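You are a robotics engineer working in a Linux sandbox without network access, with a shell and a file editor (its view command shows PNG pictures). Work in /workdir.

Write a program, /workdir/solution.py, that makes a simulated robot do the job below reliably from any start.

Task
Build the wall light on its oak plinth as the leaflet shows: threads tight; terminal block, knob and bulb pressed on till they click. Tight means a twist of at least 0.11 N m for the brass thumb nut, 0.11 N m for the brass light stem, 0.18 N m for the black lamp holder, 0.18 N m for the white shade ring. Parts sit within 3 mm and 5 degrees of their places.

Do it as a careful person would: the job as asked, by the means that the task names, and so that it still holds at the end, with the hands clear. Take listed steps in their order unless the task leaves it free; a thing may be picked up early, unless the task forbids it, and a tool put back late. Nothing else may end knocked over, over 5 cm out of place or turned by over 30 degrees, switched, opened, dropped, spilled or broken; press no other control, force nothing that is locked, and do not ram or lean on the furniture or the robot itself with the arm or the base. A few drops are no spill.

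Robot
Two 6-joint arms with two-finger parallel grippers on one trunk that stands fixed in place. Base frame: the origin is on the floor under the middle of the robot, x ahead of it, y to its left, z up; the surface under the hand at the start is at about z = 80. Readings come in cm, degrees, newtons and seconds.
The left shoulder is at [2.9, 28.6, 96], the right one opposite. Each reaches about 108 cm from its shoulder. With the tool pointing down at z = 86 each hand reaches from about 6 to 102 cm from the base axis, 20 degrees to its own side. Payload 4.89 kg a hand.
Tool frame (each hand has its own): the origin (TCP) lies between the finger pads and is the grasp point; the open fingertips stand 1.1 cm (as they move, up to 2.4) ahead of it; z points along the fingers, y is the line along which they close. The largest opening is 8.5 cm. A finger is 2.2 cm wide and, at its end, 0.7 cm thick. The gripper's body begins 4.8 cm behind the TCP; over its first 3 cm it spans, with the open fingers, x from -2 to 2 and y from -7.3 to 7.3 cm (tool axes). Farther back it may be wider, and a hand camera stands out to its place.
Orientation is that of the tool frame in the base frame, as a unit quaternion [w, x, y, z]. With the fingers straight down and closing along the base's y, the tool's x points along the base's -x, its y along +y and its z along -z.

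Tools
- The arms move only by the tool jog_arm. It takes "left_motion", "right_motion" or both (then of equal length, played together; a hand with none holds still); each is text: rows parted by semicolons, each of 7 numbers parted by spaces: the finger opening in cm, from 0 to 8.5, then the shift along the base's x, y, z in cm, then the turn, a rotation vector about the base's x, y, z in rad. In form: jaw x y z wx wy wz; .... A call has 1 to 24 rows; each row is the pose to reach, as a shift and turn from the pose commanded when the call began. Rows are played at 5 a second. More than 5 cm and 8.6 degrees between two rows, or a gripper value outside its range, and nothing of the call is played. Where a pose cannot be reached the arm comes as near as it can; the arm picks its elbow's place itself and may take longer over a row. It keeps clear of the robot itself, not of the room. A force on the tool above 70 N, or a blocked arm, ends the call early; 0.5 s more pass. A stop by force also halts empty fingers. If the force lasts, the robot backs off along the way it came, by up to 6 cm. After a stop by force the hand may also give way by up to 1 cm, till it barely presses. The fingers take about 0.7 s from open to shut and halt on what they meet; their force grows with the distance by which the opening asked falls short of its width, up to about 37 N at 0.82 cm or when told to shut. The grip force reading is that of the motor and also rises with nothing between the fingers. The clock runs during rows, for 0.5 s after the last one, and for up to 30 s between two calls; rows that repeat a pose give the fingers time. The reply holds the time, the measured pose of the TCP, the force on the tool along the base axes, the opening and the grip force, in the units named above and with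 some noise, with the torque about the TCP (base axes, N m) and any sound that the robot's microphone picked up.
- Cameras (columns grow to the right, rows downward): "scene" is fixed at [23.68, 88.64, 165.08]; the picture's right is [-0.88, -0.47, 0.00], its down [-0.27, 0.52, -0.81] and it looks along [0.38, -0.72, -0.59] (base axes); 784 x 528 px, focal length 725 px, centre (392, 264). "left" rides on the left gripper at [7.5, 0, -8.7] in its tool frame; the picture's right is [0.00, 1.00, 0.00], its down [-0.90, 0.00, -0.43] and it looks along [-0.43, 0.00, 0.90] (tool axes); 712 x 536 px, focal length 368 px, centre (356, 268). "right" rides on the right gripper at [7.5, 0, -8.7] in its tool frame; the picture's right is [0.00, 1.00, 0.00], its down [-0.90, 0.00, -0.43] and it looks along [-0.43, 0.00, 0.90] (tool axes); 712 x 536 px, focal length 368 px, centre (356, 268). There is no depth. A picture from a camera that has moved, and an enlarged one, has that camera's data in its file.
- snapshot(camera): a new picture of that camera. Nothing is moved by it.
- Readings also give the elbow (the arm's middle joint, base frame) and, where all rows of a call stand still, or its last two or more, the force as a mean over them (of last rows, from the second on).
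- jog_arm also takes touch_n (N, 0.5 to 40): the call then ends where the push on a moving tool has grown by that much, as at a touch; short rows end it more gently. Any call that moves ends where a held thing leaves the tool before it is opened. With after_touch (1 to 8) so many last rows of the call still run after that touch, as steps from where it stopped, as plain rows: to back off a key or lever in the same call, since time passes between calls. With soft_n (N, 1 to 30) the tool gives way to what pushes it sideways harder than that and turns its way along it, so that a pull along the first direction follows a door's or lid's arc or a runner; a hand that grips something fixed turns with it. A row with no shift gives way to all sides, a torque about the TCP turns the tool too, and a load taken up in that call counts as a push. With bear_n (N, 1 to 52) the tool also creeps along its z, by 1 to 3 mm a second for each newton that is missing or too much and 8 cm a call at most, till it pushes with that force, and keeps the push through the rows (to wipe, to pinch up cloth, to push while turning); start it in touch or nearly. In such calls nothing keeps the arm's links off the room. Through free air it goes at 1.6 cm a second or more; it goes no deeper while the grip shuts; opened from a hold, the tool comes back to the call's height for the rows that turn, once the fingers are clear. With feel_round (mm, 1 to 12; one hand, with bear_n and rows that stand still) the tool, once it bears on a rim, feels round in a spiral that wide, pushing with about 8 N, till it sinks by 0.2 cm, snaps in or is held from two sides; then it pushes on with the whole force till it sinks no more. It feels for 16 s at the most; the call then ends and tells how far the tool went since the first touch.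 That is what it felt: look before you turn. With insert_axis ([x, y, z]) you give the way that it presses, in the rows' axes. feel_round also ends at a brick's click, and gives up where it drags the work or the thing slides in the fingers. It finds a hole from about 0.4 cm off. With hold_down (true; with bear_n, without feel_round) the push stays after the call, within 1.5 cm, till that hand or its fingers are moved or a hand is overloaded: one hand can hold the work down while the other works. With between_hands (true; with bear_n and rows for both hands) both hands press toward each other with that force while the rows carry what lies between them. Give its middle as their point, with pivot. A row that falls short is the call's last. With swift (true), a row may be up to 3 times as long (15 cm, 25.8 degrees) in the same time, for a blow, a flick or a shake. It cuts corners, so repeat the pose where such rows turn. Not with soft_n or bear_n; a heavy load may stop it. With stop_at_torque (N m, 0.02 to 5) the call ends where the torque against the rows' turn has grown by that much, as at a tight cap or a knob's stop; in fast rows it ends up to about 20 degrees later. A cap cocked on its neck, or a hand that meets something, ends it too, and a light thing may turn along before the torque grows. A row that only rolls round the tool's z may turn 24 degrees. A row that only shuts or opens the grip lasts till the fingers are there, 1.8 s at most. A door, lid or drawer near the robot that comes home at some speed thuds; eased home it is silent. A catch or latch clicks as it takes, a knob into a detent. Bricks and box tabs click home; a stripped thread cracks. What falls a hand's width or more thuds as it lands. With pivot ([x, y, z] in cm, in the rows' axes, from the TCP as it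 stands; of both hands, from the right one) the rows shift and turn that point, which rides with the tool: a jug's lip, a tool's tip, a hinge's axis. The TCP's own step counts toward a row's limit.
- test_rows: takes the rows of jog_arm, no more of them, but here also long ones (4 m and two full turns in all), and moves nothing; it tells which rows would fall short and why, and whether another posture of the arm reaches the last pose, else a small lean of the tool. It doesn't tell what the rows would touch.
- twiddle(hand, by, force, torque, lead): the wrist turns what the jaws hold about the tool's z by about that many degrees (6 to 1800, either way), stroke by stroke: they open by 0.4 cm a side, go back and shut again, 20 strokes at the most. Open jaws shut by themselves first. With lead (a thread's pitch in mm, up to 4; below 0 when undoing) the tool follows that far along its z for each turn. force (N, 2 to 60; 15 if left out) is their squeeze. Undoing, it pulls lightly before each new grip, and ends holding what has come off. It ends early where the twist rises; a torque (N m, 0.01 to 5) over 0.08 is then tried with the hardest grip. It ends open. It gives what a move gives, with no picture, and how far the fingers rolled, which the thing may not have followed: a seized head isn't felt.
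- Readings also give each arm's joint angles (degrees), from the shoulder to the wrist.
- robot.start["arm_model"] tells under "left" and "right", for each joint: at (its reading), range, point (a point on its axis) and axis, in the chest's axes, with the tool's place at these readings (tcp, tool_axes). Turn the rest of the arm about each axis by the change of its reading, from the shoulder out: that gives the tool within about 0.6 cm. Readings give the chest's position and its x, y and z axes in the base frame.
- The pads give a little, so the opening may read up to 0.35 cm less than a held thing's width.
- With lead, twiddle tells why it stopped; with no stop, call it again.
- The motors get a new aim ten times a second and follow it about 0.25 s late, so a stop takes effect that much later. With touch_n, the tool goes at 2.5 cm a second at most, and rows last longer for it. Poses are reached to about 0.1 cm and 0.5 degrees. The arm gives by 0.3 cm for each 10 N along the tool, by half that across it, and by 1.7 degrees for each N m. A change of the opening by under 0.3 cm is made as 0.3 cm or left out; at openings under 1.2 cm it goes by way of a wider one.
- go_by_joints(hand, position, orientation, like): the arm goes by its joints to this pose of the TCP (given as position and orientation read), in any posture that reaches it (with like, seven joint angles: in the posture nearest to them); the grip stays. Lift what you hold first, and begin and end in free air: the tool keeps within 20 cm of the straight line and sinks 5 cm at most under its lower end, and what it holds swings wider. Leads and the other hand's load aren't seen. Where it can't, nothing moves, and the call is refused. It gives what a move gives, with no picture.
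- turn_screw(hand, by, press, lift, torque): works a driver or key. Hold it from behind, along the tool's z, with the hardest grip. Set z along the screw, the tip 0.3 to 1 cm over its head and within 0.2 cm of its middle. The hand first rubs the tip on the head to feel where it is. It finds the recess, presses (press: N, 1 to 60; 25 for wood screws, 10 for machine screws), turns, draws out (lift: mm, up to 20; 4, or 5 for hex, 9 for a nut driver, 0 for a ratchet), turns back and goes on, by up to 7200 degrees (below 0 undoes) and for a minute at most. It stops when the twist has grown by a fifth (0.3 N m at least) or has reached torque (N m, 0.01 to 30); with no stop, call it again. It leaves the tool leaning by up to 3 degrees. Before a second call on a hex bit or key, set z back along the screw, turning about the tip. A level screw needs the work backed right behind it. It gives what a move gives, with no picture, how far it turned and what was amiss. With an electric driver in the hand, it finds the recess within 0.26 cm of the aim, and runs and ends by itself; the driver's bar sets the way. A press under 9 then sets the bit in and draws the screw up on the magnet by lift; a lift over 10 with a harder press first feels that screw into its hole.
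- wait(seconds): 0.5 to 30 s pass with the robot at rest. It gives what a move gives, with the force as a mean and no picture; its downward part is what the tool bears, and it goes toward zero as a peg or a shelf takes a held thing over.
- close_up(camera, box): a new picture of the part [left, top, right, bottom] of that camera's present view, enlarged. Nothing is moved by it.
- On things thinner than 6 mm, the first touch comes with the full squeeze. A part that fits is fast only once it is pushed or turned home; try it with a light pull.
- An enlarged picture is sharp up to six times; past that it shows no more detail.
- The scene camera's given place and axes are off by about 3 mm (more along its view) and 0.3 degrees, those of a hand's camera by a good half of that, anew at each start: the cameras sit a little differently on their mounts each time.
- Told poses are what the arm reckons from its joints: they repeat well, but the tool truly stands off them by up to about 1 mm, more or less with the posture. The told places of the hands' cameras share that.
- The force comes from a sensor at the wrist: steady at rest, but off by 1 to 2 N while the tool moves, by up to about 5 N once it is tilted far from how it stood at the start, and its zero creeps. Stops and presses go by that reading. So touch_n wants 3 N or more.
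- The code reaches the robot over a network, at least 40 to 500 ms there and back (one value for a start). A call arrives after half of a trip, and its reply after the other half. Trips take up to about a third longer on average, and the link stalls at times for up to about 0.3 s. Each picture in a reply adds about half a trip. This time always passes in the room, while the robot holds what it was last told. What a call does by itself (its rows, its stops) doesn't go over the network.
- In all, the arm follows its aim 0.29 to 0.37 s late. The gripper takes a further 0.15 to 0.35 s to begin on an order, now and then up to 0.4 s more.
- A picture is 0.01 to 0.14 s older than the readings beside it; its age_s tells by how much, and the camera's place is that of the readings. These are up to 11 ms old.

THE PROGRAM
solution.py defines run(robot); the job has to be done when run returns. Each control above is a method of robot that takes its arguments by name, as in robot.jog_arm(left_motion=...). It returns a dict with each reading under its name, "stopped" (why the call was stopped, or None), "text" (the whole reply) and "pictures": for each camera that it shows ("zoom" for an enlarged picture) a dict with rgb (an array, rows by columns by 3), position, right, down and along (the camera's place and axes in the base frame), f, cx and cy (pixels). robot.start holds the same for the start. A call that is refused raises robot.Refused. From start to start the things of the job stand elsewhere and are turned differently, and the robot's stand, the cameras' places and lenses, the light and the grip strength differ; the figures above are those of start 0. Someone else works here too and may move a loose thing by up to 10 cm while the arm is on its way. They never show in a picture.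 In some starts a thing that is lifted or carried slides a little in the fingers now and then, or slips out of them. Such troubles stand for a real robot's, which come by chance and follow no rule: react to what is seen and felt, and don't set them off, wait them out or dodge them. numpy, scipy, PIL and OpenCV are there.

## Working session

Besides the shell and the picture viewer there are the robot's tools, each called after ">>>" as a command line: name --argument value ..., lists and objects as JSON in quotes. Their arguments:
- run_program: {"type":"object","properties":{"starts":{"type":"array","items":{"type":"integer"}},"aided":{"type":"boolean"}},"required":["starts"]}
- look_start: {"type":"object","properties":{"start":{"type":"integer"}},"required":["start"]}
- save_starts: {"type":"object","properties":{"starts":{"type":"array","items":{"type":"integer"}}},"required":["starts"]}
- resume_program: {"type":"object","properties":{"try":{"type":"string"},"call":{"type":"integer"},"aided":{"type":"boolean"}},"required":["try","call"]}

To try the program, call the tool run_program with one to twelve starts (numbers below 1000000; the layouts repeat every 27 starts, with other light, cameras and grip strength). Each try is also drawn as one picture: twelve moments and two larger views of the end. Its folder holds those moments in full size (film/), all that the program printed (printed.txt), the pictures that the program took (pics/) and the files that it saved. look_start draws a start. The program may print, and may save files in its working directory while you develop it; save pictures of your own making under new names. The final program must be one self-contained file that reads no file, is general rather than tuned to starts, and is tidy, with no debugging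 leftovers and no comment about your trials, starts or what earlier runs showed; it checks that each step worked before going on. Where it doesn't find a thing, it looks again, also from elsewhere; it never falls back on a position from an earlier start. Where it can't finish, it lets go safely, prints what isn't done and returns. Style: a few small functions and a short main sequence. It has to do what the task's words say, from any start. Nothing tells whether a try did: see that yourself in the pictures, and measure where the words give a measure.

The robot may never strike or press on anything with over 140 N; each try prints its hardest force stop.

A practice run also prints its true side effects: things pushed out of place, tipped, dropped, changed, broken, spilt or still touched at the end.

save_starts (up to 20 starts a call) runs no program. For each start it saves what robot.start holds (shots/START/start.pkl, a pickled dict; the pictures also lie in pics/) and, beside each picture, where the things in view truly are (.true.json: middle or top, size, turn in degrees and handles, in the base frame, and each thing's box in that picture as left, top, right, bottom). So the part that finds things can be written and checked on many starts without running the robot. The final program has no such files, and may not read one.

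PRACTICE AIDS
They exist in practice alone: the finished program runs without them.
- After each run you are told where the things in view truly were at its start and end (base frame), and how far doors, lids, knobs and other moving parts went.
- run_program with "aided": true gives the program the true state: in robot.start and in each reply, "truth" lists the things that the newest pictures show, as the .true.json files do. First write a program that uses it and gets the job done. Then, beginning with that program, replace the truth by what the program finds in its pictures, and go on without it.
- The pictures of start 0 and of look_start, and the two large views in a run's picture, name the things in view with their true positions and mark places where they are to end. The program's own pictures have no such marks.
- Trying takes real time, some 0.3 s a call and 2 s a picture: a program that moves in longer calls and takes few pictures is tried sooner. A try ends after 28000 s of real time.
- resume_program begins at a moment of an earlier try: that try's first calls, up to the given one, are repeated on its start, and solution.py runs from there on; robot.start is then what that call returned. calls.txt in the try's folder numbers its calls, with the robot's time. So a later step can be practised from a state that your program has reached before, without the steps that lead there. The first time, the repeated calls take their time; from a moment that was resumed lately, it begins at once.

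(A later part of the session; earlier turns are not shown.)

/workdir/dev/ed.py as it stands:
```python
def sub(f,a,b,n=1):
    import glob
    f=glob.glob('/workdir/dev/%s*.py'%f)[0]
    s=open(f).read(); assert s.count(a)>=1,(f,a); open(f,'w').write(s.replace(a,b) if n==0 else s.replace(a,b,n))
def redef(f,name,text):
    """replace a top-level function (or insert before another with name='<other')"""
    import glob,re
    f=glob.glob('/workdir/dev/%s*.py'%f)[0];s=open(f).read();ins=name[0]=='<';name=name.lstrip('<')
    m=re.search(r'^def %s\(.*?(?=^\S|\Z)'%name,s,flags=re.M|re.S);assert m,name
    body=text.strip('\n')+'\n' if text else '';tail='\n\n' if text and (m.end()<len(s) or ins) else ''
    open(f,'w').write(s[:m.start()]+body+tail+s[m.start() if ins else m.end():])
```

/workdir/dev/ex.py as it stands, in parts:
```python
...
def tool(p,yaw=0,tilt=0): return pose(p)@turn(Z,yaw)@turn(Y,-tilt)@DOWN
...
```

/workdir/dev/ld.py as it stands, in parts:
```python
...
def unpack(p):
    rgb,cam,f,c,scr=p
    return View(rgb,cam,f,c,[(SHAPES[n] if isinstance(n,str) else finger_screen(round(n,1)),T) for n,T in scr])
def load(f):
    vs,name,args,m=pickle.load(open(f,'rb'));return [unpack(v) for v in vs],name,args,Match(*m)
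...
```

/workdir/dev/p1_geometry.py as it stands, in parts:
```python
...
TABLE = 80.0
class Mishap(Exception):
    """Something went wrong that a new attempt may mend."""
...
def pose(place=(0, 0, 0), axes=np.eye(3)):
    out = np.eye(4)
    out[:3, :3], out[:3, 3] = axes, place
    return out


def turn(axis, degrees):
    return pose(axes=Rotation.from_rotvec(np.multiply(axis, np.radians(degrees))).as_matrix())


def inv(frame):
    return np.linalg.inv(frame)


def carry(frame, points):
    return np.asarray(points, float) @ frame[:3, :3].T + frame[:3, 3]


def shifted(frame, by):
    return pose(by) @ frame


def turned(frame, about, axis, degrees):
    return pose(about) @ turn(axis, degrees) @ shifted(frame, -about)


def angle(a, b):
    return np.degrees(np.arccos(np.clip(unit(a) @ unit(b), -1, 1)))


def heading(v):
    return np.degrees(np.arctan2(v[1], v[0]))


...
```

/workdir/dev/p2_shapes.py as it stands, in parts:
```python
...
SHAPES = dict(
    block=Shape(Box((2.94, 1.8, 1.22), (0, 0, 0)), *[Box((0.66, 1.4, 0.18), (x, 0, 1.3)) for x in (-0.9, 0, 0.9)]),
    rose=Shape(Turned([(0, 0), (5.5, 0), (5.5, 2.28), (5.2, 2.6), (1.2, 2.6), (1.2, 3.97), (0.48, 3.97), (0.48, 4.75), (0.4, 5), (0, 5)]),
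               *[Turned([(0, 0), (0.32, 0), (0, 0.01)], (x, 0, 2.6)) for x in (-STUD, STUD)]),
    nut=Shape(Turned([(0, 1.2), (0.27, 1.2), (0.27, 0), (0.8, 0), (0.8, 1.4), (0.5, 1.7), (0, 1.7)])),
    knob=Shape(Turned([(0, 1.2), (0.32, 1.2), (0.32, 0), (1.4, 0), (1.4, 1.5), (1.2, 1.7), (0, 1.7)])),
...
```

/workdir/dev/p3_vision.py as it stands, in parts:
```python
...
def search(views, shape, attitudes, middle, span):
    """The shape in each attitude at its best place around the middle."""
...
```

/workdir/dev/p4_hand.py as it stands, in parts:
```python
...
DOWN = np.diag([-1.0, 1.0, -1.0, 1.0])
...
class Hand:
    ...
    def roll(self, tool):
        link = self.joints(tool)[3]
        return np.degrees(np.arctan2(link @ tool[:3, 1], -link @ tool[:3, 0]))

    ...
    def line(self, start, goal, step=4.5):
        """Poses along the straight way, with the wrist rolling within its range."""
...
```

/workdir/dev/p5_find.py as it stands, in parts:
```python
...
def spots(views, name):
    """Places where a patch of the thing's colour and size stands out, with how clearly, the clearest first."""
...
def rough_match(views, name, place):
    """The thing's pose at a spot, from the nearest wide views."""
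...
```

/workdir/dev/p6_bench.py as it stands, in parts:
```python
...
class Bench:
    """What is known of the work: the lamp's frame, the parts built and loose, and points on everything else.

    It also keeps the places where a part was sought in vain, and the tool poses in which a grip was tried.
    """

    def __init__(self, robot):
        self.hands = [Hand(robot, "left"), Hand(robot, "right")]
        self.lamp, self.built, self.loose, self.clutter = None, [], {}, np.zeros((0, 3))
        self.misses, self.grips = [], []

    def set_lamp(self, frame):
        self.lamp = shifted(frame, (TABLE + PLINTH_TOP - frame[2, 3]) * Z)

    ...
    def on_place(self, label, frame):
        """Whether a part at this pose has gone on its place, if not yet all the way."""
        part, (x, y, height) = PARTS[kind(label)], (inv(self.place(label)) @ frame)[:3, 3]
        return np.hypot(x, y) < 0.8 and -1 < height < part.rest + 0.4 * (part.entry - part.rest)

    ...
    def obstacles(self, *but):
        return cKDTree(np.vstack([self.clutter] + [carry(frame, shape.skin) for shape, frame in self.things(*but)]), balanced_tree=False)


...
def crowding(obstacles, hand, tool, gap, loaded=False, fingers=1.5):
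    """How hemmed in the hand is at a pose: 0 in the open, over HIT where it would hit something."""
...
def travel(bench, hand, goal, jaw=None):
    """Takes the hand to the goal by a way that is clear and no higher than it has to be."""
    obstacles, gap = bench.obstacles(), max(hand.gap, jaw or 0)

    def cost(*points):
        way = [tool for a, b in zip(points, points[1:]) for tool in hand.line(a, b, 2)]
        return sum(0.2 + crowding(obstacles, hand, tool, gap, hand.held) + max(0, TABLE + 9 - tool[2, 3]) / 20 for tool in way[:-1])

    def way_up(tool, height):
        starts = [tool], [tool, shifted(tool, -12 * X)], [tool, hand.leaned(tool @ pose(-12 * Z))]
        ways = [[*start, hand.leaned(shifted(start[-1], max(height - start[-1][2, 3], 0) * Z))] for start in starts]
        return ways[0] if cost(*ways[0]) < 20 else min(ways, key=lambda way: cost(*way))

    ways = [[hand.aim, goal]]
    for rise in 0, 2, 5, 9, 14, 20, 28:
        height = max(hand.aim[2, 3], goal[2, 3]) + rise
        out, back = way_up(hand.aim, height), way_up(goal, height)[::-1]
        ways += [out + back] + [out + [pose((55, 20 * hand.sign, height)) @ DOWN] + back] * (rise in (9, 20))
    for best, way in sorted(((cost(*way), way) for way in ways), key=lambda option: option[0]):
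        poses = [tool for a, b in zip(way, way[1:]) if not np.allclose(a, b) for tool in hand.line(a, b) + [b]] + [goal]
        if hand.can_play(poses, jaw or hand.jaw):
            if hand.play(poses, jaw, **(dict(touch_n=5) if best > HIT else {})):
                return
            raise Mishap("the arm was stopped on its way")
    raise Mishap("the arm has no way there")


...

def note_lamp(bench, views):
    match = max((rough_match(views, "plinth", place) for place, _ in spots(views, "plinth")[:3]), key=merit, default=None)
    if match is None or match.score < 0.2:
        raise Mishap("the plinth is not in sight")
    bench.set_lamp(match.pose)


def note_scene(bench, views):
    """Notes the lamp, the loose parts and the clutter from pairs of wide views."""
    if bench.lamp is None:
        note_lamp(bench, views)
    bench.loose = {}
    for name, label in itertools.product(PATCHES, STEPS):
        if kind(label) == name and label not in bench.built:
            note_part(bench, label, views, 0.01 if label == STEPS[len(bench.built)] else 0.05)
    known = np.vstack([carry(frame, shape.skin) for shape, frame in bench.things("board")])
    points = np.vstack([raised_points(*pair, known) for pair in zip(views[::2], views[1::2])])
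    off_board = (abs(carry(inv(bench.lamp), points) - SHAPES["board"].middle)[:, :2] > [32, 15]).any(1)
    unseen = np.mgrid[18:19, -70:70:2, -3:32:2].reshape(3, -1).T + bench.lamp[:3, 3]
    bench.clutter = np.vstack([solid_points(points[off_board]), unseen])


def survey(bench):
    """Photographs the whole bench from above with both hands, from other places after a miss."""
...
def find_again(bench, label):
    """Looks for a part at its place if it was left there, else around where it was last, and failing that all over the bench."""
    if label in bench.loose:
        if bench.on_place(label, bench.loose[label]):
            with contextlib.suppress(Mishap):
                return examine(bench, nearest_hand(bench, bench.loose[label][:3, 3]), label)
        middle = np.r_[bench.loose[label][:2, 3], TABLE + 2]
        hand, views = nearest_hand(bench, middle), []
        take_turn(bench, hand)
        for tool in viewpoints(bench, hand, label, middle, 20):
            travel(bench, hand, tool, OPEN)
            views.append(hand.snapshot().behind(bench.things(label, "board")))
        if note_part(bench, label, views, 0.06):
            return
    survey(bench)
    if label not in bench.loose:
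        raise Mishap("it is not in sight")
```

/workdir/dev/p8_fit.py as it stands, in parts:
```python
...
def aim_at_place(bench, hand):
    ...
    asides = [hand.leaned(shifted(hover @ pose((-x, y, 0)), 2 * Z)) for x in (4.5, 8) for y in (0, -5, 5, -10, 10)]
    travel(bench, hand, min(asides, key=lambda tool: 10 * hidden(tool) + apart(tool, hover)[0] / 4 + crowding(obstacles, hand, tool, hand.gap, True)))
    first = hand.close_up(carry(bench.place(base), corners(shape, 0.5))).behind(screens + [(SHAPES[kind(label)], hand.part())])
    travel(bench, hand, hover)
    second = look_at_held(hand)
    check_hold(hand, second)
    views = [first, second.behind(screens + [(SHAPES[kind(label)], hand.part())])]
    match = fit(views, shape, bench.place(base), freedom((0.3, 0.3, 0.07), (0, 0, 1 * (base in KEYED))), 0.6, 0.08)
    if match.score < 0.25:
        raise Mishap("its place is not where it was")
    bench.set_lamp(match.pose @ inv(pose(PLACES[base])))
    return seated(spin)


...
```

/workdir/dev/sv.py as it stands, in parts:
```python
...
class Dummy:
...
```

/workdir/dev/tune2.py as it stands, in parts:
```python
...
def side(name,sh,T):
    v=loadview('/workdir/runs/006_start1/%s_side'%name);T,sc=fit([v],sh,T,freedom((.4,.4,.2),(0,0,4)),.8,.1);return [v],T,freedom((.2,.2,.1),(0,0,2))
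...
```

View /workdir/runs/020_start218/film.png

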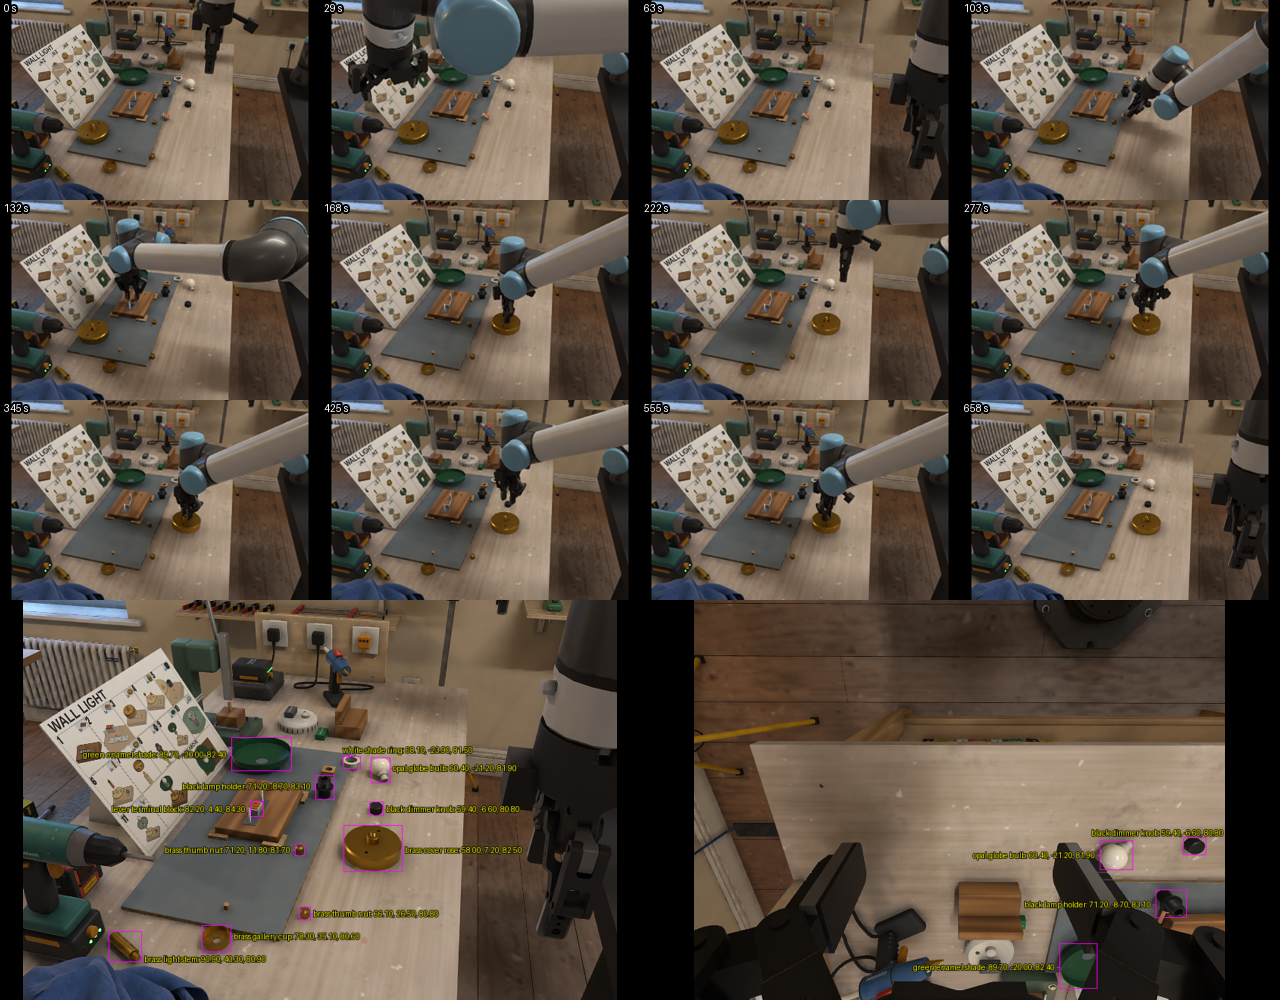

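```bash
cd /workdir; ls runs/020_start218/film runs/020_start218/pics | head -40; cat dev/ld.py | head -40; cat > /tmp/chk.py <<'E'
import sys; sys.path.insert(0,'/workdir/dev')
from p8_fit import *
import pickle
from sv import Dummy
lamp,built,loose,clutter,misses,mounts=pickle.load(open('/workdir/runs/020_start218/state0080.pkl','rb'))
b=Bench(Dummy()); b.lamp,b.built,b.loose,b.clutter=lamp,built,loose,clutter
h=b.hands[0]
a=pose((80.97,2.41,87.77))@turn(Z,90)@DOWN
for yaw in (90,-90):
    a=pose((80.97,2.41,87.77))@turn(Z,yaw)@DOWN
    g=shifted(pose(a[:3,3])@turn(Z,yaw-60)@DOWN,(10.3,16.5,4.94))
    ob=b.obstacles()
    print(yaw,round(h.roll(a)),[(round(crowding(ob,h,t,8.5),1),round(crowding(ob,h,t,2.8),1)) for t in h.line(a,g,1)[:8]])
E
cd dev; OMP_NUM_THREADS=1 python3 /tmp/chk.py
```

```text
runs/020_start218/film:
00_0s.png
01_29s.png
02_63s.png
03_103s.png
04_132s.png
05_168s.png
06_222s.png
07_277s.png
08_345s.png
09_425s.png
10_555s.png
11_658s.png

runs/020_start218/pics:
000_left.json
000_left.png
000_right.json
000_right.png
000_scene.json
000_scene.png
001_zoom.json
001_zoom.png
002_zoom.json
002_zoom.png
008_left.json
008_left.png
011_left.json
011_left.png
015_left.json
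015_left.png
018_left.json
018_left.png
022_left.json
022_left.png
025_left.json
025_left.png
029_left.json
029_left.png
032_left.json
from p8_fit import *
import pickle,glob,sys,time,re
from mont import mont
def unpack(p):
    rgb,cam,f,c,scr=p
    return View(rgb,cam,f,c,[(SHAPES[n] if isinstance(n,str) else finger_screen(round(n,1)),T) for n,T in scr])
def load(f):
    vs,name,args,m=pickle.load(open(f,'rb'));return [unpack(v) for v in vs],name,args,Match(*m)
src=open('/workdir/dev/tail.py').read();exec(src[src.index('def fmt'):src.index('def pack')])
90 -109 [(np.float64(0.0), np.float64(0.5)), (np.float64(0.0), np.float64(1.0)), (np.float64(0.0), np.float64(1004.6)), (np.float64(0.0), np.float64(1005.2)), (np.float64(0.0), np.float64(1003.9)), (np.float64(0.0), np.float64(1.2)), (np.float64(0.0), np.float64(0.0)), (np.float64(0.0), np.float64(0.0))]
-90 71 [(np.float64(0.0), np.float64(0.5)), (np.float64(0.0), np.float64(1.0)), (np.float64(0.0), np.float64(1004.6)), (np.float64(0.0), np.float64(1005.2)), (np.float64(0.0), np.float64(1003.9)), (np.float64(0.0), np.float64(1.2)), (np.float64(0.0), np.float64(0.0)), (np.float64(0.0), np.float64(0.0))]
```

```bash
cd /workdir/dev; cat ed.py; cat > /tmp/e1.py <<'E'
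from ed import *
sub('p6_','''    """Takes the hand to the goal by a way that is clear and no higher than it has to be."""
    obstacles, gap = bench.obstacles(), max(hand.gap, jaw or 0)
''','''    """Takes the hand to the goal by a way that is clear, for the fingers as they are and as they will be, and not needlessly high."""
    obstacles, gaps = bench.obstacles(), {round(hand.gap, 1), round(jaw or hand.gap, 1)}
''')
sub('p6_','''        return sum(0.2 + crowding(obstacles, hand, tool, gap, hand.held) + max(0, TABLE + 9 - tool[2, 3]) / 20 for tool in way[:-1])
''','''        return sum(0.2 + max(crowding(obstacles, hand, tool, gap, hand.held) for gap in gaps) + max(0, TABLE + 9 - tool[2, 3]) / 20 for tool in way[:-1])
''')
sub('p6_','''    It also keeps the places where a part was sought in vain, and the tool poses in which a grip was tried.
''','''    It also keeps the places where a part was sought in vain, the tool poses in which a grip was tried,
    and whether the lamp is lost, so that it has to be looked for.
''')
sub('p6_','''        self.misses, self.grips = [], []
''','''        self.misses, self.grips, self.lost = [], [], True
''')
redef('p6_','note_lamp','''def note_lamp(bench, views):
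    """Notes where the plinth stands; one that was seen before still has its dimmer on the same side."""
    places = [place for place, _ in spots(views, "plinth")[:3]]
    match = max((rough_match(views, "plinth", place) for place in places), key=merit, default=None)
    if match is None or match.score < 0.2:
        raise Mishap("the plinth is not in sight")
    reverse = bench.lamp is not None and angle(match.pose[:3, 0], bench.lamp[:3, 0]) > 90
    bench.set_lamp(turned(match.pose, carry(match.pose, SHAPES["plinth"].middle), Z, 180 * reverse))
    bench.lost = False
''')
sub('p6_','''    if bench.lamp is None:
        note_lamp(bench, views)
''','''    if bench.lost:
        note_lamp(bench, views)
''')
sub('p6_','''    if label in bench.loose:
        if bench.on_place(label, bench.loose[label]):
''','''    if label in bench.loose and not bench.lost:
        if bench.on_place(label, bench.loose[label]):
''')
sub('p8_','''    if match.score < 0.25:
        raise Mishap("its place is not where it was")
''','''    if match.score < 0.25:
        bench.lost = True
        raise Mishap("its place is not where it was")
''')
E
PYTHONPATH=.:$PYTHONPATH python3 /tmp/e1.py; ls ../runs/*/survey*.pkl | awk -F'survey' '{n=$2+0; if (n>100) print}' | tail -40
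```

```text
def sub(f,a,b,n=1):
    import glob
    f=glob.glob('/workdir/dev/%s*.py'%f)[0]
    s=open(f).read(); assert s.count(a)>=1,(f,a); open(f,'w').write(s.replace(a,b) if n==0 else s.replace(a,b,n))
def redef(f,name,text):
    """replace a top-level function (or insert before another with name='<other')"""
    import glob,re
    f=glob.glob('/workdir/dev/%s*.py'%f)[0];s=open(f).read();ins=name[0]=='<';name=name.lstrip('<')
    m=re.search(r'^def %s\(.*?(?=^\S|\Z)'%name,s,flags=re.M|re.S);assert m,name
    body=text.strip('\n')+'\n' if text else '';tail='\n\n' if text and (m.end()<len(s) or ins) else ''
    open(f,'w').write(s[:m.start()]+body+tail+s[m.start() if ins else m.end():])
../runs/014_start1/survey558.pkl
../runs/014_start1/survey596.pkl
../runs/014_start1/survey634.pkl
../runs/014_start1/survey672.pkl
../runs/014_start1/survey710.pkl
../runs/014_start1/survey748.pkl
../runs/014_start1/survey786.pkl
../runs/014_start16/survey497.pkl
../runs/014_start16/survey535.pkl
../runs/014_start16/survey573.pkl
../runs/014_start16/survey611.pkl
../runs/014_start16/survey649.pkl
../runs/014_start16/survey687.pkl
../runs/014_start16/survey725.pkl
../runs/014_start4/survey658.pkl
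../runs/014_start4/survey696.pkl
../runs/014_start4/survey734.pkl
../runs/014_start4/survey772.pkl
../runs/014_start4/survey810.pkl
../runs/014_start4/survey848.pkl
../runs/014_start4/survey886.pkl
../runs/020_start216/survey547.pkl
../runs/020_start236/survey130.pkl
```

```bash
cd /workdir/dev; cat > t_lamp.py <<'E'
from ld import *
from sv import Dummy
fs=[f for f in sorted(glob.glob('../runs/*/survey*.pkl')) if int(re.search(r'survey(\d+)',f)[1])>100]
seen=set()
for f in fs:
    d=f.rsplit('/',1)[0]; n=int(re.search(r'survey(\d+)',f)[1])
    sts=[s for s in sorted(glob.glob(d+'/state*.pkl')) if int(s[-8:-4])<=n]
    if not sts: continue
    st=pickle.load(open(sts[-1],'rb')); lamp,built=st[:2]
    if lamp is None or (d,len(built)) in seen: continue
    seen.add((d,len(built)))
    views=[unpack(v) for v in pickle.load(open(f,'rb'))]
    b=Bench(Dummy()); b.lamp=lamp
    sp=spots(views,'plinth')[:3]
    ms=[rough_match(views,'plinth',p) for p,_ in sp]
    try: note_lamp(b,views); r=(inv(lamp)@b.lamp); print(f,len(views),built[-1:],r[:2,3].round(2),round(heading(r[:3,0]),1),[(round(c,2),round(m.score,2)) for (p,c),m in zip(sp,ms)])
    except Mishap as e: print(f,built[-1:],e,[(p[:2],round(c,2),round(m.score,2)) for (p,c),m in zip(sp,ms)],lamp[:2,3])
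E
OMP_NUM_THREADS=1 python3 t_lamp.py
```

```text
Traceback (most recent call last):
  File "/workdir/dev/t_lamp.py", line 3, in <module>
    fs=[f for f in sorted(glob.glob('../runs/*/survey*.pkl')) if int(re.search(r'survey(\d+)',f)[1])>100]
                                                                     ~~~~~~~~~~~~~~~~~~~~~~~~~~~^^^
TypeError: 'NoneType' object is not subscriptable
```

```bash
cd /workdir/dev; sed -i "s#survey\*.pkl#survey[0-9]*.pkl#" t_lamp.py; OMP_NUM_THREADS=1 python3 t_lamp.py
```

```text
../runs/014_start1/survey558.pkl ['ring'] the plinth is not in sight [(array([ 81.25, -10.75]), np.float64(0.16), np.float64(0.06))] [81.34652471 -2.55370614]
../runs/014_start16/survey497.pkl ['ring'] the plinth is not in sight [(array([76. , -3.5]), np.float64(0.2), np.float64(0.14))] [76.23284382  2.48113729]
../runs/014_start4/survey658.pkl ['ring'] the plinth is not in sight [(array([ 81.25, -11.25]), np.float64(0.19), np.float64(0.17))] [81.29712439 -7.44840217]
../runs/020_start216/survey547.pkl 16 ['shade'] [0.12 0.08] -0.4 [(np.float64(0.28), np.float64(0.27))]
```

```bash
cd /workdir/dev; cat > /tmp/e2.py <<'E'
from ed import *
redef('p6_','note_lamp','''def note_lamp(bench, views):
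    """Notes where the plinth stands; one that was seen before is still near there, with its dimmer on the same side."""
    places, middle = [place for place, _ in spots(views, "plinth")[:3]], SHAPES["plinth"].middle
    if bench.lamp is not None:
        places = [place for place in [*places, carry(bench.lamp, middle)] if np.linalg.norm(place - bench.lamp[:3, 3]) < 15]
    match = max((rough_match(views, "plinth", place) for place in places), key=merit, default=None)
    if match is not None and match.score > 0.2:
        reverse = bench.lamp is not None and angle(match.pose[:3, 0], bench.lamp[:3, 0]) > 90
        bench.set_lamp(turned(match.pose, carry(match.pose, middle), Z, 180 * reverse))
    if bench.lamp is None:
        raise Mishap("the plinth is not in sight")
    bench.lost = False
''')
E
PYTHONPATH=.:$PYTHONPATH python3 /tmp/e2.py; OMP_NUM_THREADS=1 python3 t_lamp.py; cd ..; python3 dev/lg.py 020 | sed -E 's/(TEST#[0-9]+ )+/TEST.. /g' | cut -c1-330 | grep -A14 -E "start(216|236)"
```

```text
../runs/014_start1/survey558.pkl 16 ['ring'] [0.02 0.27] -0.1 [(np.float64(0.16), np.float64(0.06))]
../runs/014_start16/survey497.pkl 16 ['ring'] [-0.01  0.16] 0.2 [(np.float64(0.2), np.float64(0.14))]
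../runs/014_start4/survey658.pkl 16 ['ring'] [-0.  0.] -0.0 [(np.float64(0.19), np.float64(0.17))]
../runs/020_start216/survey547.pkl 16 ['shade'] [0.12 0.08] -0.4 [(np.float64(0.28), np.float64(0.27))]
```

```bash
cd /workdir; python3 dev/lg.py 020 | sed -E 's/(TEST#[0-9]+ )+/TEST.. /g' | cut -c1-330 | head -100
```

```text
216 (layout 0) 
   block #2 t0: id0.58 L0 a0.55[0.02,0.05,0.04] h0.26[0.02,0.01] PT0.12 v0.67/0.1 
   rose #80 t135: id0.54 L-10* id0.59 R0 a0.63[-0.04,-0.08,-0.02] h0.02[-0.07,-0.01] v0.54/0.02 
   nut1 #123 t210: id0.80 L0 a0.45[0.02,-0.01,0.01] h0.50[0.03,-0.04] TT0.03 v0.79/0. 
   nut2 #195 t368: id0.82 R0 a0.60[0.03,-0.07,0.01] h0.50[0.09,0.06] TT0.07 v0.83/0.04 
   knob #267 t530: id0.66 R0 a0.75[-0.14,0.06,0.01] h0.07[0.07,-0.,] PT-0.05 v0.74/-0.01 
   stem #291 t573: id0.69 L80* id0.59 R0 a0.60[0.17,-0.09,-0.01] h0.51[0.02,-0.,] TT0.13 v0.70/0.1 
   cup #364 t729: id0.77 R0 a0.54[-0.07,-0.08,0.13] h0.01[-0.,,0.02] v0.75/0.03 
   holder #387 t768: id0.69 R0 a0.51[0.02,0.07,0.01] h0.42[-0.04,-0.03] TT0.08 v0.71/0. 
   shade #444 t886: id0.80 R0 a0.59[0.02,-0.04,0.03] h-0.32[-0.11,-0.06] v0.62/0.02 
   ring #470 t933: id0.67 #476 best_grasp there is no room to grip it! id0.68 #488 best_grasp there is no room to grip it! SURVEY id0.63 R0 a0.63[-0.,0.05,0.,] h0.68[-0.01,-0.03] TT0.23 v0.62/0.07 
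   bulb #600 t1156: id0.78 R-10 a0.65[0.05,0.06,0.01] h0.14[-0.02,0.02] PT-0.01 v0.78/0.03 
   end #630 t1216 r2197
218 (layout 2) 
   block #2 t0: id0.68 L0 a0.59[0.03,0.03,0.09] h0.30[-0.02,0.01] PT0.18 v0.64/0.2 
   rose #80 t132: id0.54 L0 a0.05[0.08,-0.13,-0.,] #97 aim_at_place its place is not where it was! id0.53 L0 a0.06[0.06,-0.1,-0.01] #127 aim_at_place its place is not where it was! id0.52 L0 a0.06[0.17,-0.07,-0.,] #157 aim_at_place its place is not where it was! id0.52 L0 a0.07[0.38,-0.34,0.01] #187 aim_at_place its place is not
   end #425 t658 r998
219 (layout 3) 
   block #2 t0: id0.70 L0 a0.71[-0.04,-0.,0.,] h0.27[-0.06,-0.04] PT0.14 v0.70/0.17 
   rose #80 t107: id0.59 L0 a0.68[0.04,-0.14,-0.04] h-0.02[0.01,-0.04] v0.59/-0. 
   nut1 #103 t138: id0.84 L0 a0.49[0.03,-0.03,0.01] h0.47[0.05,0.06] TT0.11 v0.84/0.03 
   nut2 #178 t274: id0.83 L0 a0.55[0.08,-0.06,-0.01] h0.50[0.08,0.07] TT0.05 v0.84/0.02 
   knob #255 t411: id0.67 R0 a0.79[-0.04,0.06,0.05] h0.08[0.02,0.,] PT-0.04 v0.72/-0.04 
   stem #282 t448: id0.73 L-90* id0.71 L80* id0.63 L0 a0.58[0.13,-0.06,-0.02] h0.43[-0.02,0.07] TT0.10 v0.69/0.15 
   cup #372 t604: id0.76 L0 a0.58[-0.04,-0.05,0.07] h-0.00[-0.08,-0.01] v0.71/-0.01 
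   holder #395 t636: id0.62 L-10 a0.57[0.01,0.01,0.01] h0.41[0.03,-0.03] TT0.14 v0.66/-0.01 
   shade #483 t815: id0.77 R0 a0.55[0.09,0.02,-0.02] h-0.07[-0.02,0.04] v0.59/0.02 
   ring #508 t850: id0.61 L-10 a0.65[-0.08,-0.04,-0.01] h0.68[0.04,0.02] TT0.19 v0.63/0.07 
   bulb #581 t1004: id0.86 L-10 a0.58[0.03,-0.07,-0.06] h0.10[0.03,-0.02] PT-0.01 v0.78/0.02 
   end #611 t1053 r2122
222 (layout 6) 
   block #2 t0: id0.64 L0 a0.54[-0.02,-0.02,0.02] h0.22[-0.01,-0.01] PT0.09 v0.67/0.08 
   rose #80 t122: id0.51 L0 a0.64[-0.,-0.01,-0.07] h-0.05[-0.05,-0.03] v0.58/-0.03 
   nut1 #103 t157: id0.80 L0 a0.46[-0.02,-0.01,0.03] h0.46[0.05,-0.,] TT0.13 v0.81/0. 
   nut2 #183 t316: id0.77 L0 a0.49[0.13,-0.1,-0.05] h0.38[0.05,0.01] TF0.05 TT0.05 v0.79/-0.01 
   knob #286 t512: id0.81 R0 a0.74[-0.03,0.03,0.04] h0.10[0.,,-0.02] PT-0.06 v0.72/-0.04 
   stem #312 t555: id0.62 L80* id0.56 L0 a0.54[0.09,-0.07,-0.04] h0.43[-0.05,0.03] TT0.12 v0.61/0.04 
   cup #384 t697: id0.72 L0 a0.55[-0.03,-0.01,0.06] h-0.04[-0.01,-0.02] v0.71/-0.04 
   holder #407 t732: id0.56 L-10 a0.53[-0.01,-0.04,-0.03] h0.33[-0.,,-0.03] TT0.12 v0.57/-0.08 
   shade #493 t937: id0.73 R0 a0.53[-0.02,0.05,0.03] h-0.15[0.01,0.,] v0.55/0.05 
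   ring #518 t978: id0.56 R-10* id0.54 L-10 a0.58[0.02,-0.04,-0.05] h0.65[0.,,0.04] TT0.24 v0.54/0.06 
   bulb #610 t1176: id0.65 R-25 a0.61[0.07,0.07,-0.01] h0.11[0.02,-0.02] PT-0.03 v0.51/0.04 
   end #638 t1228 r2414
233 (layout 17) 
   block #2 t0: id0.59 L0 a0.54[-0.06,0.13,0.02] h0.20[-0.14,-0.03] PT0.09 v0.64/0.09 
   rose #81 t125: id0.52 L0 a0.63[-0.02,-0.11,-0.01] h-0.09[0.03,-0.05] v0.54/-0.08 
   nut1 #104 t160: id0.81 L0 a0.46[0.01,0.07,-0.02] h0.41[-0.01,-0.04] TT0.12 v0.83/-0.06 
   nut2 #174 t297: id0.81 L0 a0.48[0.07,-0.08,-0.06] h0.44[0.04,0.01] TT0.12 v0.77/-0.07 
   knob #241 t434: id0.63 R0 a0.73[-0.04,-0.02,0.01] h0.19[-0.,,-0.07] PT-0.06 v0.73/-0.02 
   stem #267 t475: id0.63 L80* id0.54 L0 a0.48[0.1,-0.1,-0.05] h0.41[0.,,0.03] TT0.10 v0.58/-0. 
   cup #340 t617: id0.72 L0 a0.58[-0.03,0.04,0.11] h-0.07[0.03,0.03] v0.72/-0.1 
   holder #363 t652: id0.54 L0 a0.46[0.02,0.04,0.,] h0.31[-0.01,-0.05] TT0.16 v0.62/-0.13 
   shade #413 t748: id0.76 R0 a0.54[-0.04,0.04,-0.02] h0.57[0.06,-0.03] v0.60/0.02 
   ring #441 t792: id0.59 L-10 a0.51[0.03,0.02,-0.07] h0.62[0.,,0.03] TT0.22 v0.51/-0.02 
   bulb #518 t968: id0.72 R-45* id0.78 L-10 a0.44[-0.03,0.03,-0.09] h0.03[-0.01,-0.02] PT-0.12 v0.73/0. 
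   end #566 t1048 r1913
234 (layout 18) 
   block #2 t0: id0.68 L0 a0.71[0.02,-0.11,0.02] h0.21[0.01,-0.01] PT0.08 v0.71/0.15 
   rose #80 t104: id0.61 L0 [#93 left the tool left the tool] #93 aim_at_place it slipped out of the fingers! id0.62 L0 a0.69[0.05,-0.02,-0.05] h0.02[-0.01,-0.02] v0.62/0.04 
   nut1 #124 t161: id0.83 L0 a0.55[0.04,-0.01,-0.01] h0.51[0.02,0.02] TT0.09 v0.86/0.04 
   nut2 #210 t314: id0.83 L-10 a0.51[0.14,-0.05,0.04] h0.47[-0.01,0.08] TT0.07 v0.82/0.01 
   knob #314 t563: id0.68 R0 a0.75[-0.02,0.05,0.04] h0.12[-0.04,0.1,] PT-0.03 v0.73/0.01 
   stem #341 t607: id0.69 L80* id0.61 L-10 a0.56[0.03,-0.17,0.01] h0.48[0.02,0.05] TT0.14 v0.66/0.08 
   cup #447 t836: id0.77 L-10 a0.64[-0.08,-0.,0.05] h-0.01[-0.03,-0.01] v0.75/0.03 
   holder #470 t864: id0.64 L-10 a0.57[0.,0.,-0.02] h0.40[0.01,-0.05] TT0.06 v0.68/-0.01 
   shade #552 t1048: id0.75 R0 a0.58[0.03,0.06,0.02] h-0.29[-0.03,-0.07] v0.58/0.07 
   ring #577 t1083: id0.62 R-10 a0.61[-0.03,0.,0.04] h0.70[-0.,,0.04] TT0.18 v0.61/0.1 
   bulb #673 t1275: id0.71 R-25 a0.59[0.06,0.04,-0.01] h0.19[-0.02,0.01] PT0.07 v0.70/0.08 
   end #699 t1316 r2790
236 (layout 20) 
   block #2 t0: id0.17 #60 examine it is not where it was seen! id0.27 #72 examine it is not where it was seen! SURVEY id0.56 L0 a0.57[-0.04,0.01,0.01] h0.31[0.01,0.13] PT0.15 v0.69/0.12 
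   rose #157 t244: id0.53 L0 a0.65[-0.06,-0.03,-0.02] h-0.04[-0.04,-0.01] v0.53/-0.03 
   nut1 #180 t278: id0.81 L0 a0.44[-0.01,-0.05,0.,] h0.45[0.06,-0.02] TT0.04 v0.78/-0. 
   nut2 #255 t420: id0.76 L70* id0.78 L0 a0.46[0.13,-0.08,-0.01] h0.43[0.04,0.03] TT0.06 v0.73/0.05 
   knob #354 t605: id0.60 R0 a0.73[-0.02,0.15,0.01] h0.16[0.01,-0.06] PT-0.12 v0.66/-0.07 
   stem #380 t644: id0.66 R80* TEST.. id0.53 L80* id0.13 #441 examine it is not where it was seen! id0.65 R80* id0.63 L0 a0.51[0.15,-0.17,-0.02] h0.41[-0.,,-0.03] TT0.14 v0.62/0.09 
   cup #525 t897: id0.72 L0 a0.55[-0.04,-0.,0.01] h-0.02[0.03,0.02] v0.69/-0.02 
   holder #548 t930: id0.54 R0 a0.46[-0.02,0.11,-0.06] h0.34[-0.,,-0.03] TT0.10 v0.62/-0.06 
   shade #602 t1033: id0.61 R0 a0.39[-0.13,0.03,-0.07] h-0.17[0.08,-0.01] v0.50/-0.09 
   ring #625 t1065: id0.54 R0 a0.57[0.06,0.02,-0.04] h0.68[-0.04,-0.01] TT0.14 v0.57/0.07 
   bulb #671 t1154: id0.79 R0 a0.47[-0.01,0.02,-0.05] h0.13[0.03,0.04] PT0.02 v0.86/0.04 
   end #698 t1199 r2323
241 (layout 25) 
   block #2 t0: id0.68 L0 a0.67[0.12,-0.12,0.03] h0.23[-0.04,-0.05] PT0.09 v0.70/0.18 
   rose #80 t123: id0.57 L0 a0.69[0.02,-0.05,0.01] h0.00[0.01,-0.05] v0.58/0.05 
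   nut1 #103 t159: id0.81 L0 a0.50[0.03,-0.01,-0.03] h0.52[0.06,0.02] TT0.03 v0.79/0.04 
   nut2 #185 t317: id0.80 L0 a0.53[0.13,-0.12,0.01] h0.49[0.1,0.05] TT0.11 v0.83/0.06 
   knob #265 t477: id0.66 R0 a0.74[0.01,0.16,-0.03] h0.02[0.04,-0.02] PT-0.12 v0.74/-0.11 
   stem #291 t520: id0.69 L-90* id0.69 L80* id0.58 L0 a0.56[0.06,-0.07,0.02] h0.46[-0.06,0.05] TT0.13 v0.68/0.14 
   cup #378 t692: id0.73 L0 a0.57[-0.05,-0.04,0.05] h0.05[-0.,0.] v0.73/0.04 
   holder #401 t726: id0.66 L-10 a0.58[-0.02,-0.01,0.03] h0.45[0.04,-0.,] TT0.04 v0.62/0.01 
   shade #482 t915: id0.74 R0 a0.53[0.,-0.08,-0.1,] h-0.43[0.1,-0.09] v0.58/-0.08 
   ring #510 t960: id0.63 L-10 a0.56[0.03,0.02,0.02] h0.67[-0.03,0.,] TT0.20 v0.60/0.11 
   bulb #585 t1137: id0.81 L-10 a0.56[0.,-0.01,-0.01] h0.14[0.04,0.02] PT0.02 v0.77/0.08 
   end #615 t1194 r2209
```

```bash
cd /workdir; python3 dev/lg.py 020 216 470 560 e | cut -c1-230 | grep -v "^  #" | head -60; python3 dev/lg.py 020 236 54 140 e | cut -c1-230 | grep -v "^  #" | head -60
```

```text
#470 t933 r1714 fit 63 verify shade score 0.62 len 98.5 p[81.02 -7.66 95.32] tilt 0.0 dir -154 yaw 90.3 moved [-0.01  0.07  0.02] 0.0 deg
#470 t933 r1714 > complete ring
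#470 t933 r1714 > examine right ring
#476 t942 r1728 identify 64 ring score 0.67 len 88.5 p[ 73.11 -44.07  80.03] tilt 0.1 dir 137 yaw 119.9 mid [ 73.11 -44.06  80.63]
#476 t942 r1728 fit 65 settle ring score 0.68 len 88.2 p[ 73.11 -44.06  80.01] tilt 0.0 dir 0 yaw 119.9 moved [0.   0.01 0.01] 0.0 deg
#476 t942 r1728 seen p[ 73.11 -44.06  80.01] tilt 0.0 dir 0 yaw 119.9
#476 t942 r1728 > pick ring
#476 t942 r1728 > best_grasp ring
#476 t942 r1729 ! best_grasp there is no room to grip it
#476 t942 r1729 ! pick there is no room to grip it
#476 t942 r1729 > free_hands
#476 t942 r1729 > find_again ring
#482 t951 r1742 > examine right ring
#488 t957 r1752 identify 66 ring score 0.68 len 88.4 p[ 73.14 -44.07  80.04] tilt 0.1 dir 168 yaw 0.0 mid [ 73.14 -44.07  80.64]
#488 t957 r1753 fit 67 settle ring score 0.69 len 88.2 p[ 73.13 -44.07  80.01] tilt 0.0 dir 0 yaw 0.0 moved [-0.    0.01  0.01] 0.0 deg
#488 t957 r1753 seen p[ 73.13 -44.07  80.01] tilt 0.0 dir 0 yaw 0.0
#488 t957 r1753 > pick ring
#488 t957 r1753 > best_grasp ring
#488 t957 r1753 ! best_grasp there is no room to grip it
#488 t957 r1753 ! pick there is no room to grip it
#488 t957 r1753 > free_hands
#488 t957 r1753 > find_again ring
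#495 t971 r1772 > survey
#547 t1039 r1871 > note_scene
#547 t1039 r1876 lamp p[81.03 -7.74 83.1 ] tilt 0.0 dir 0 yaw 90.3 clutter 29325
#547 t1039 r1876    bulb p[ 59.85 -27.67  80.61] tilt 65.7 dir -148 yaw -141.5 mid [ 56.6 -29.7  82.3]
#547 t1039 r1876    ring p[ 73.17 -43.93  80.16] tilt 2.1 dir -117 yaw -0.0 mid [ 73.2 -43.9  80.8]
#547 t1039 r1876 > examine right ring
#553 t1053 r1895 identify 68 ring score 0.63 len 88.6 p[ 73.08 -43.97  79.99] tilt 0.2 dir -126 yaw -0.0 mid [ 73.08 -43.97  80.59]
#553 t1053 r1895 fit 69 settle ring score 0.63 len 88.5 p[ 73.08 -43.97  80.  ] tilt 0.0 dir 0 yaw -0.0 moved [-0. -0. -0.] 0.0 deg
#553 t1053 r1895 seen p[ 73.08 -43.97  80.  ] tilt 0.0 dir 0 yaw -0.0
#553 t1053 r1895 > pick ring
#553 t1053 r1895 > best_grasp ring
#553 t1053 r1896 grasp right incline 0 width 4.2 shallow False open 5.800000000000001 direct True
#558 t1064 r1907 > aim_at_place right
#54 t52 r82 > note_scene
#54 t52 r126 lamp p[81.04 -2.57 83.1 ] tilt 0.0 dir 0 yaw 90.0 clutter 27986
#54 t52 r126    rose p[86.65 13.5  80.72] tilt 0.0 dir 0 yaw 1.5 mid [86.7 13.5 83.2]
#54 t52 r126    shade p[ 85.78 -26.54  80.52] tilt 0.0 dir 0 yaw 0.0 mid [ 85.8 -26.5  82. ]
#54 t52 r126    cup p[76.62 18.83 80.81] tilt 6.4 dir 11 yaw -0.1 mid [76.7 18.8 81.5]
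#54 t52 r126    stem p[65.67 16.88 81.75] tilt 91.5 dir -2 yaw -178.4 mid [69.  16.7 81.7]
#54 t52 r126    holder p[68.87 -4.87 80.93] tilt 1.0 dir 4 yaw -0.0 mid [68.9 -4.9 83.2]
#54 t52 r126    bulb p[ 71.62 -25.19  81.13] tilt 0.0 dir 113 yaw -0.0 mid [ 71.6 -25.2  85.3]
#54 t52 r126    ring p[ 54.08 -32.24  79.81] tilt 11.6 dir 62 yaw -0.4 mid [ 54.1 -32.1  80.4]
#54 t52 r126    knob p[ 63.04 -15.43  80.19] tilt 5.5 dir -155 yaw -0.0 mid [ 63.  -15.5  81. ]
#54 t52 r126    block p[ 85.76 -26.7   80.62] tilt 89.4 dir 31 yaw -53.4 mid [ 86.4 -26.3  80.6]
#54 t52 r126    nut1 p[84.84 22.02 80.81] tilt 6.3 dir 136 yaw 0.2 mid [84.8 22.1 81.7]
#54 t52 r126    nut2 p[72.34 27.44 80.13] tilt 6.9 dir -33 yaw 0.2 mid [72.4 27.4 81. ]
#54 t52 r126 > examine right block
#60 t86 r168 identify 3 block score 0.17 len 20.7 p[ 85.33 -26.46  80.9 ] tilt 175.9 dir 141 yaw 93.9 mid [ 85.29 -26.43  80.16]
#60 t86 r168 ! examine it is not where it was seen
#60 t86 r168 > free_hands
#60 t86 r168 > find_again block
#66 t93 r192 > examine right block
#72 t102 r209 identify 4 block score 0.27 len 45.4 p[ 96.35 -32.49  81.45] tilt 100.0 dir -179 yaw -10.8 mid [ 95.63 -32.5   81.32]
#72 t102 r209 ! examine it is not where it was seen
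#72 t102 r209 > free_hands
#72 t102 r209 > find_again block
#78 t112 r228 > survey
#130 t171 r309 > note_scene
#130 t171 r331 lamp p[81.04 -2.57 83.1 ] tilt 0.0 dir 0 yaw 90.0 clutter 30542
#130 t171 r331    rose p[86.58 13.45 80.75] tilt 0.0 dir 0 yaw 0.9 mid [86.6 13.5 83.3]
#130 t171 r331    shade p[ 85.66 -26.43  80.89] tilt 0.0 dir 0 yaw 0.0 mid [ 85.7 -26.4  82.4]
#130 t171 r331    cup p[76.84 18.86 80.67] tilt 2.5 dir 146 yaw -134.6 mid [76.8 18.9 81.3]
#130 t171 r331    stem p[65.65 17.14 82.03] tilt 94.1 dir -4 yaw 178.6 mid [69.  16.9 81.8]
#130 t171 r331    holder p[68.84 -4.9  81.  ] tilt 1.9 dir 61 yaw -0.0 mid [68.9 -4.8 83.2]
#130 t171 r331    bulb p[ 71.59 -25.17  81.14] tilt 0.3 dir 57 yaw -0.0 mid [ 71.6 -25.2  85.3]
#130 t171 r331    ring p[ 54.14 -31.98  79.94] tilt 5.2 dir 81 yaw -0.1 mid [ 54.1 -31.9  80.5]
#130 t171 r331    knob p[ 63.15 -15.2   80.  ] tilt 18.6 dir -134 yaw -135.0 mid [ 63.  -15.4  80.8]
#130 t171 r331    block p[66.39  1.2  80.61] tilt 27.4 dir -154 yaw -2.1 mid [66.1  1.1 81.3]
#130 t171 r331    nut1 p[84.85 22.06 80.87] tilt 8.1 dir 136 yaw 0.6 mid [84.8 22.1 81.7]
#130 t171 r331    nut2 p[72.46 27.41 80.28] tilt 1.5 dir -39 yaw -0.0 mid [72.5 27.4 81.1]
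#130 t171 r331 > examine left block
#138 t203 r369 identify 5 block score 0.56 len 65.8 p[66.29  0.99 80.74] tilt 24.5 dir -179 yaw 178.4 mid [65.98  0.99 81.42]
#138 t203 r369 seen p[66.29  0.99 80.74] tilt 24.5 dir -179 yaw 178.4
#138 t203 r369 > pick block
#138 t203 r369 > best_grasp block
#138 t203 r369 grasp left incline 0 width 1.8 shallow False open 3.4000000000000004 direct True
```

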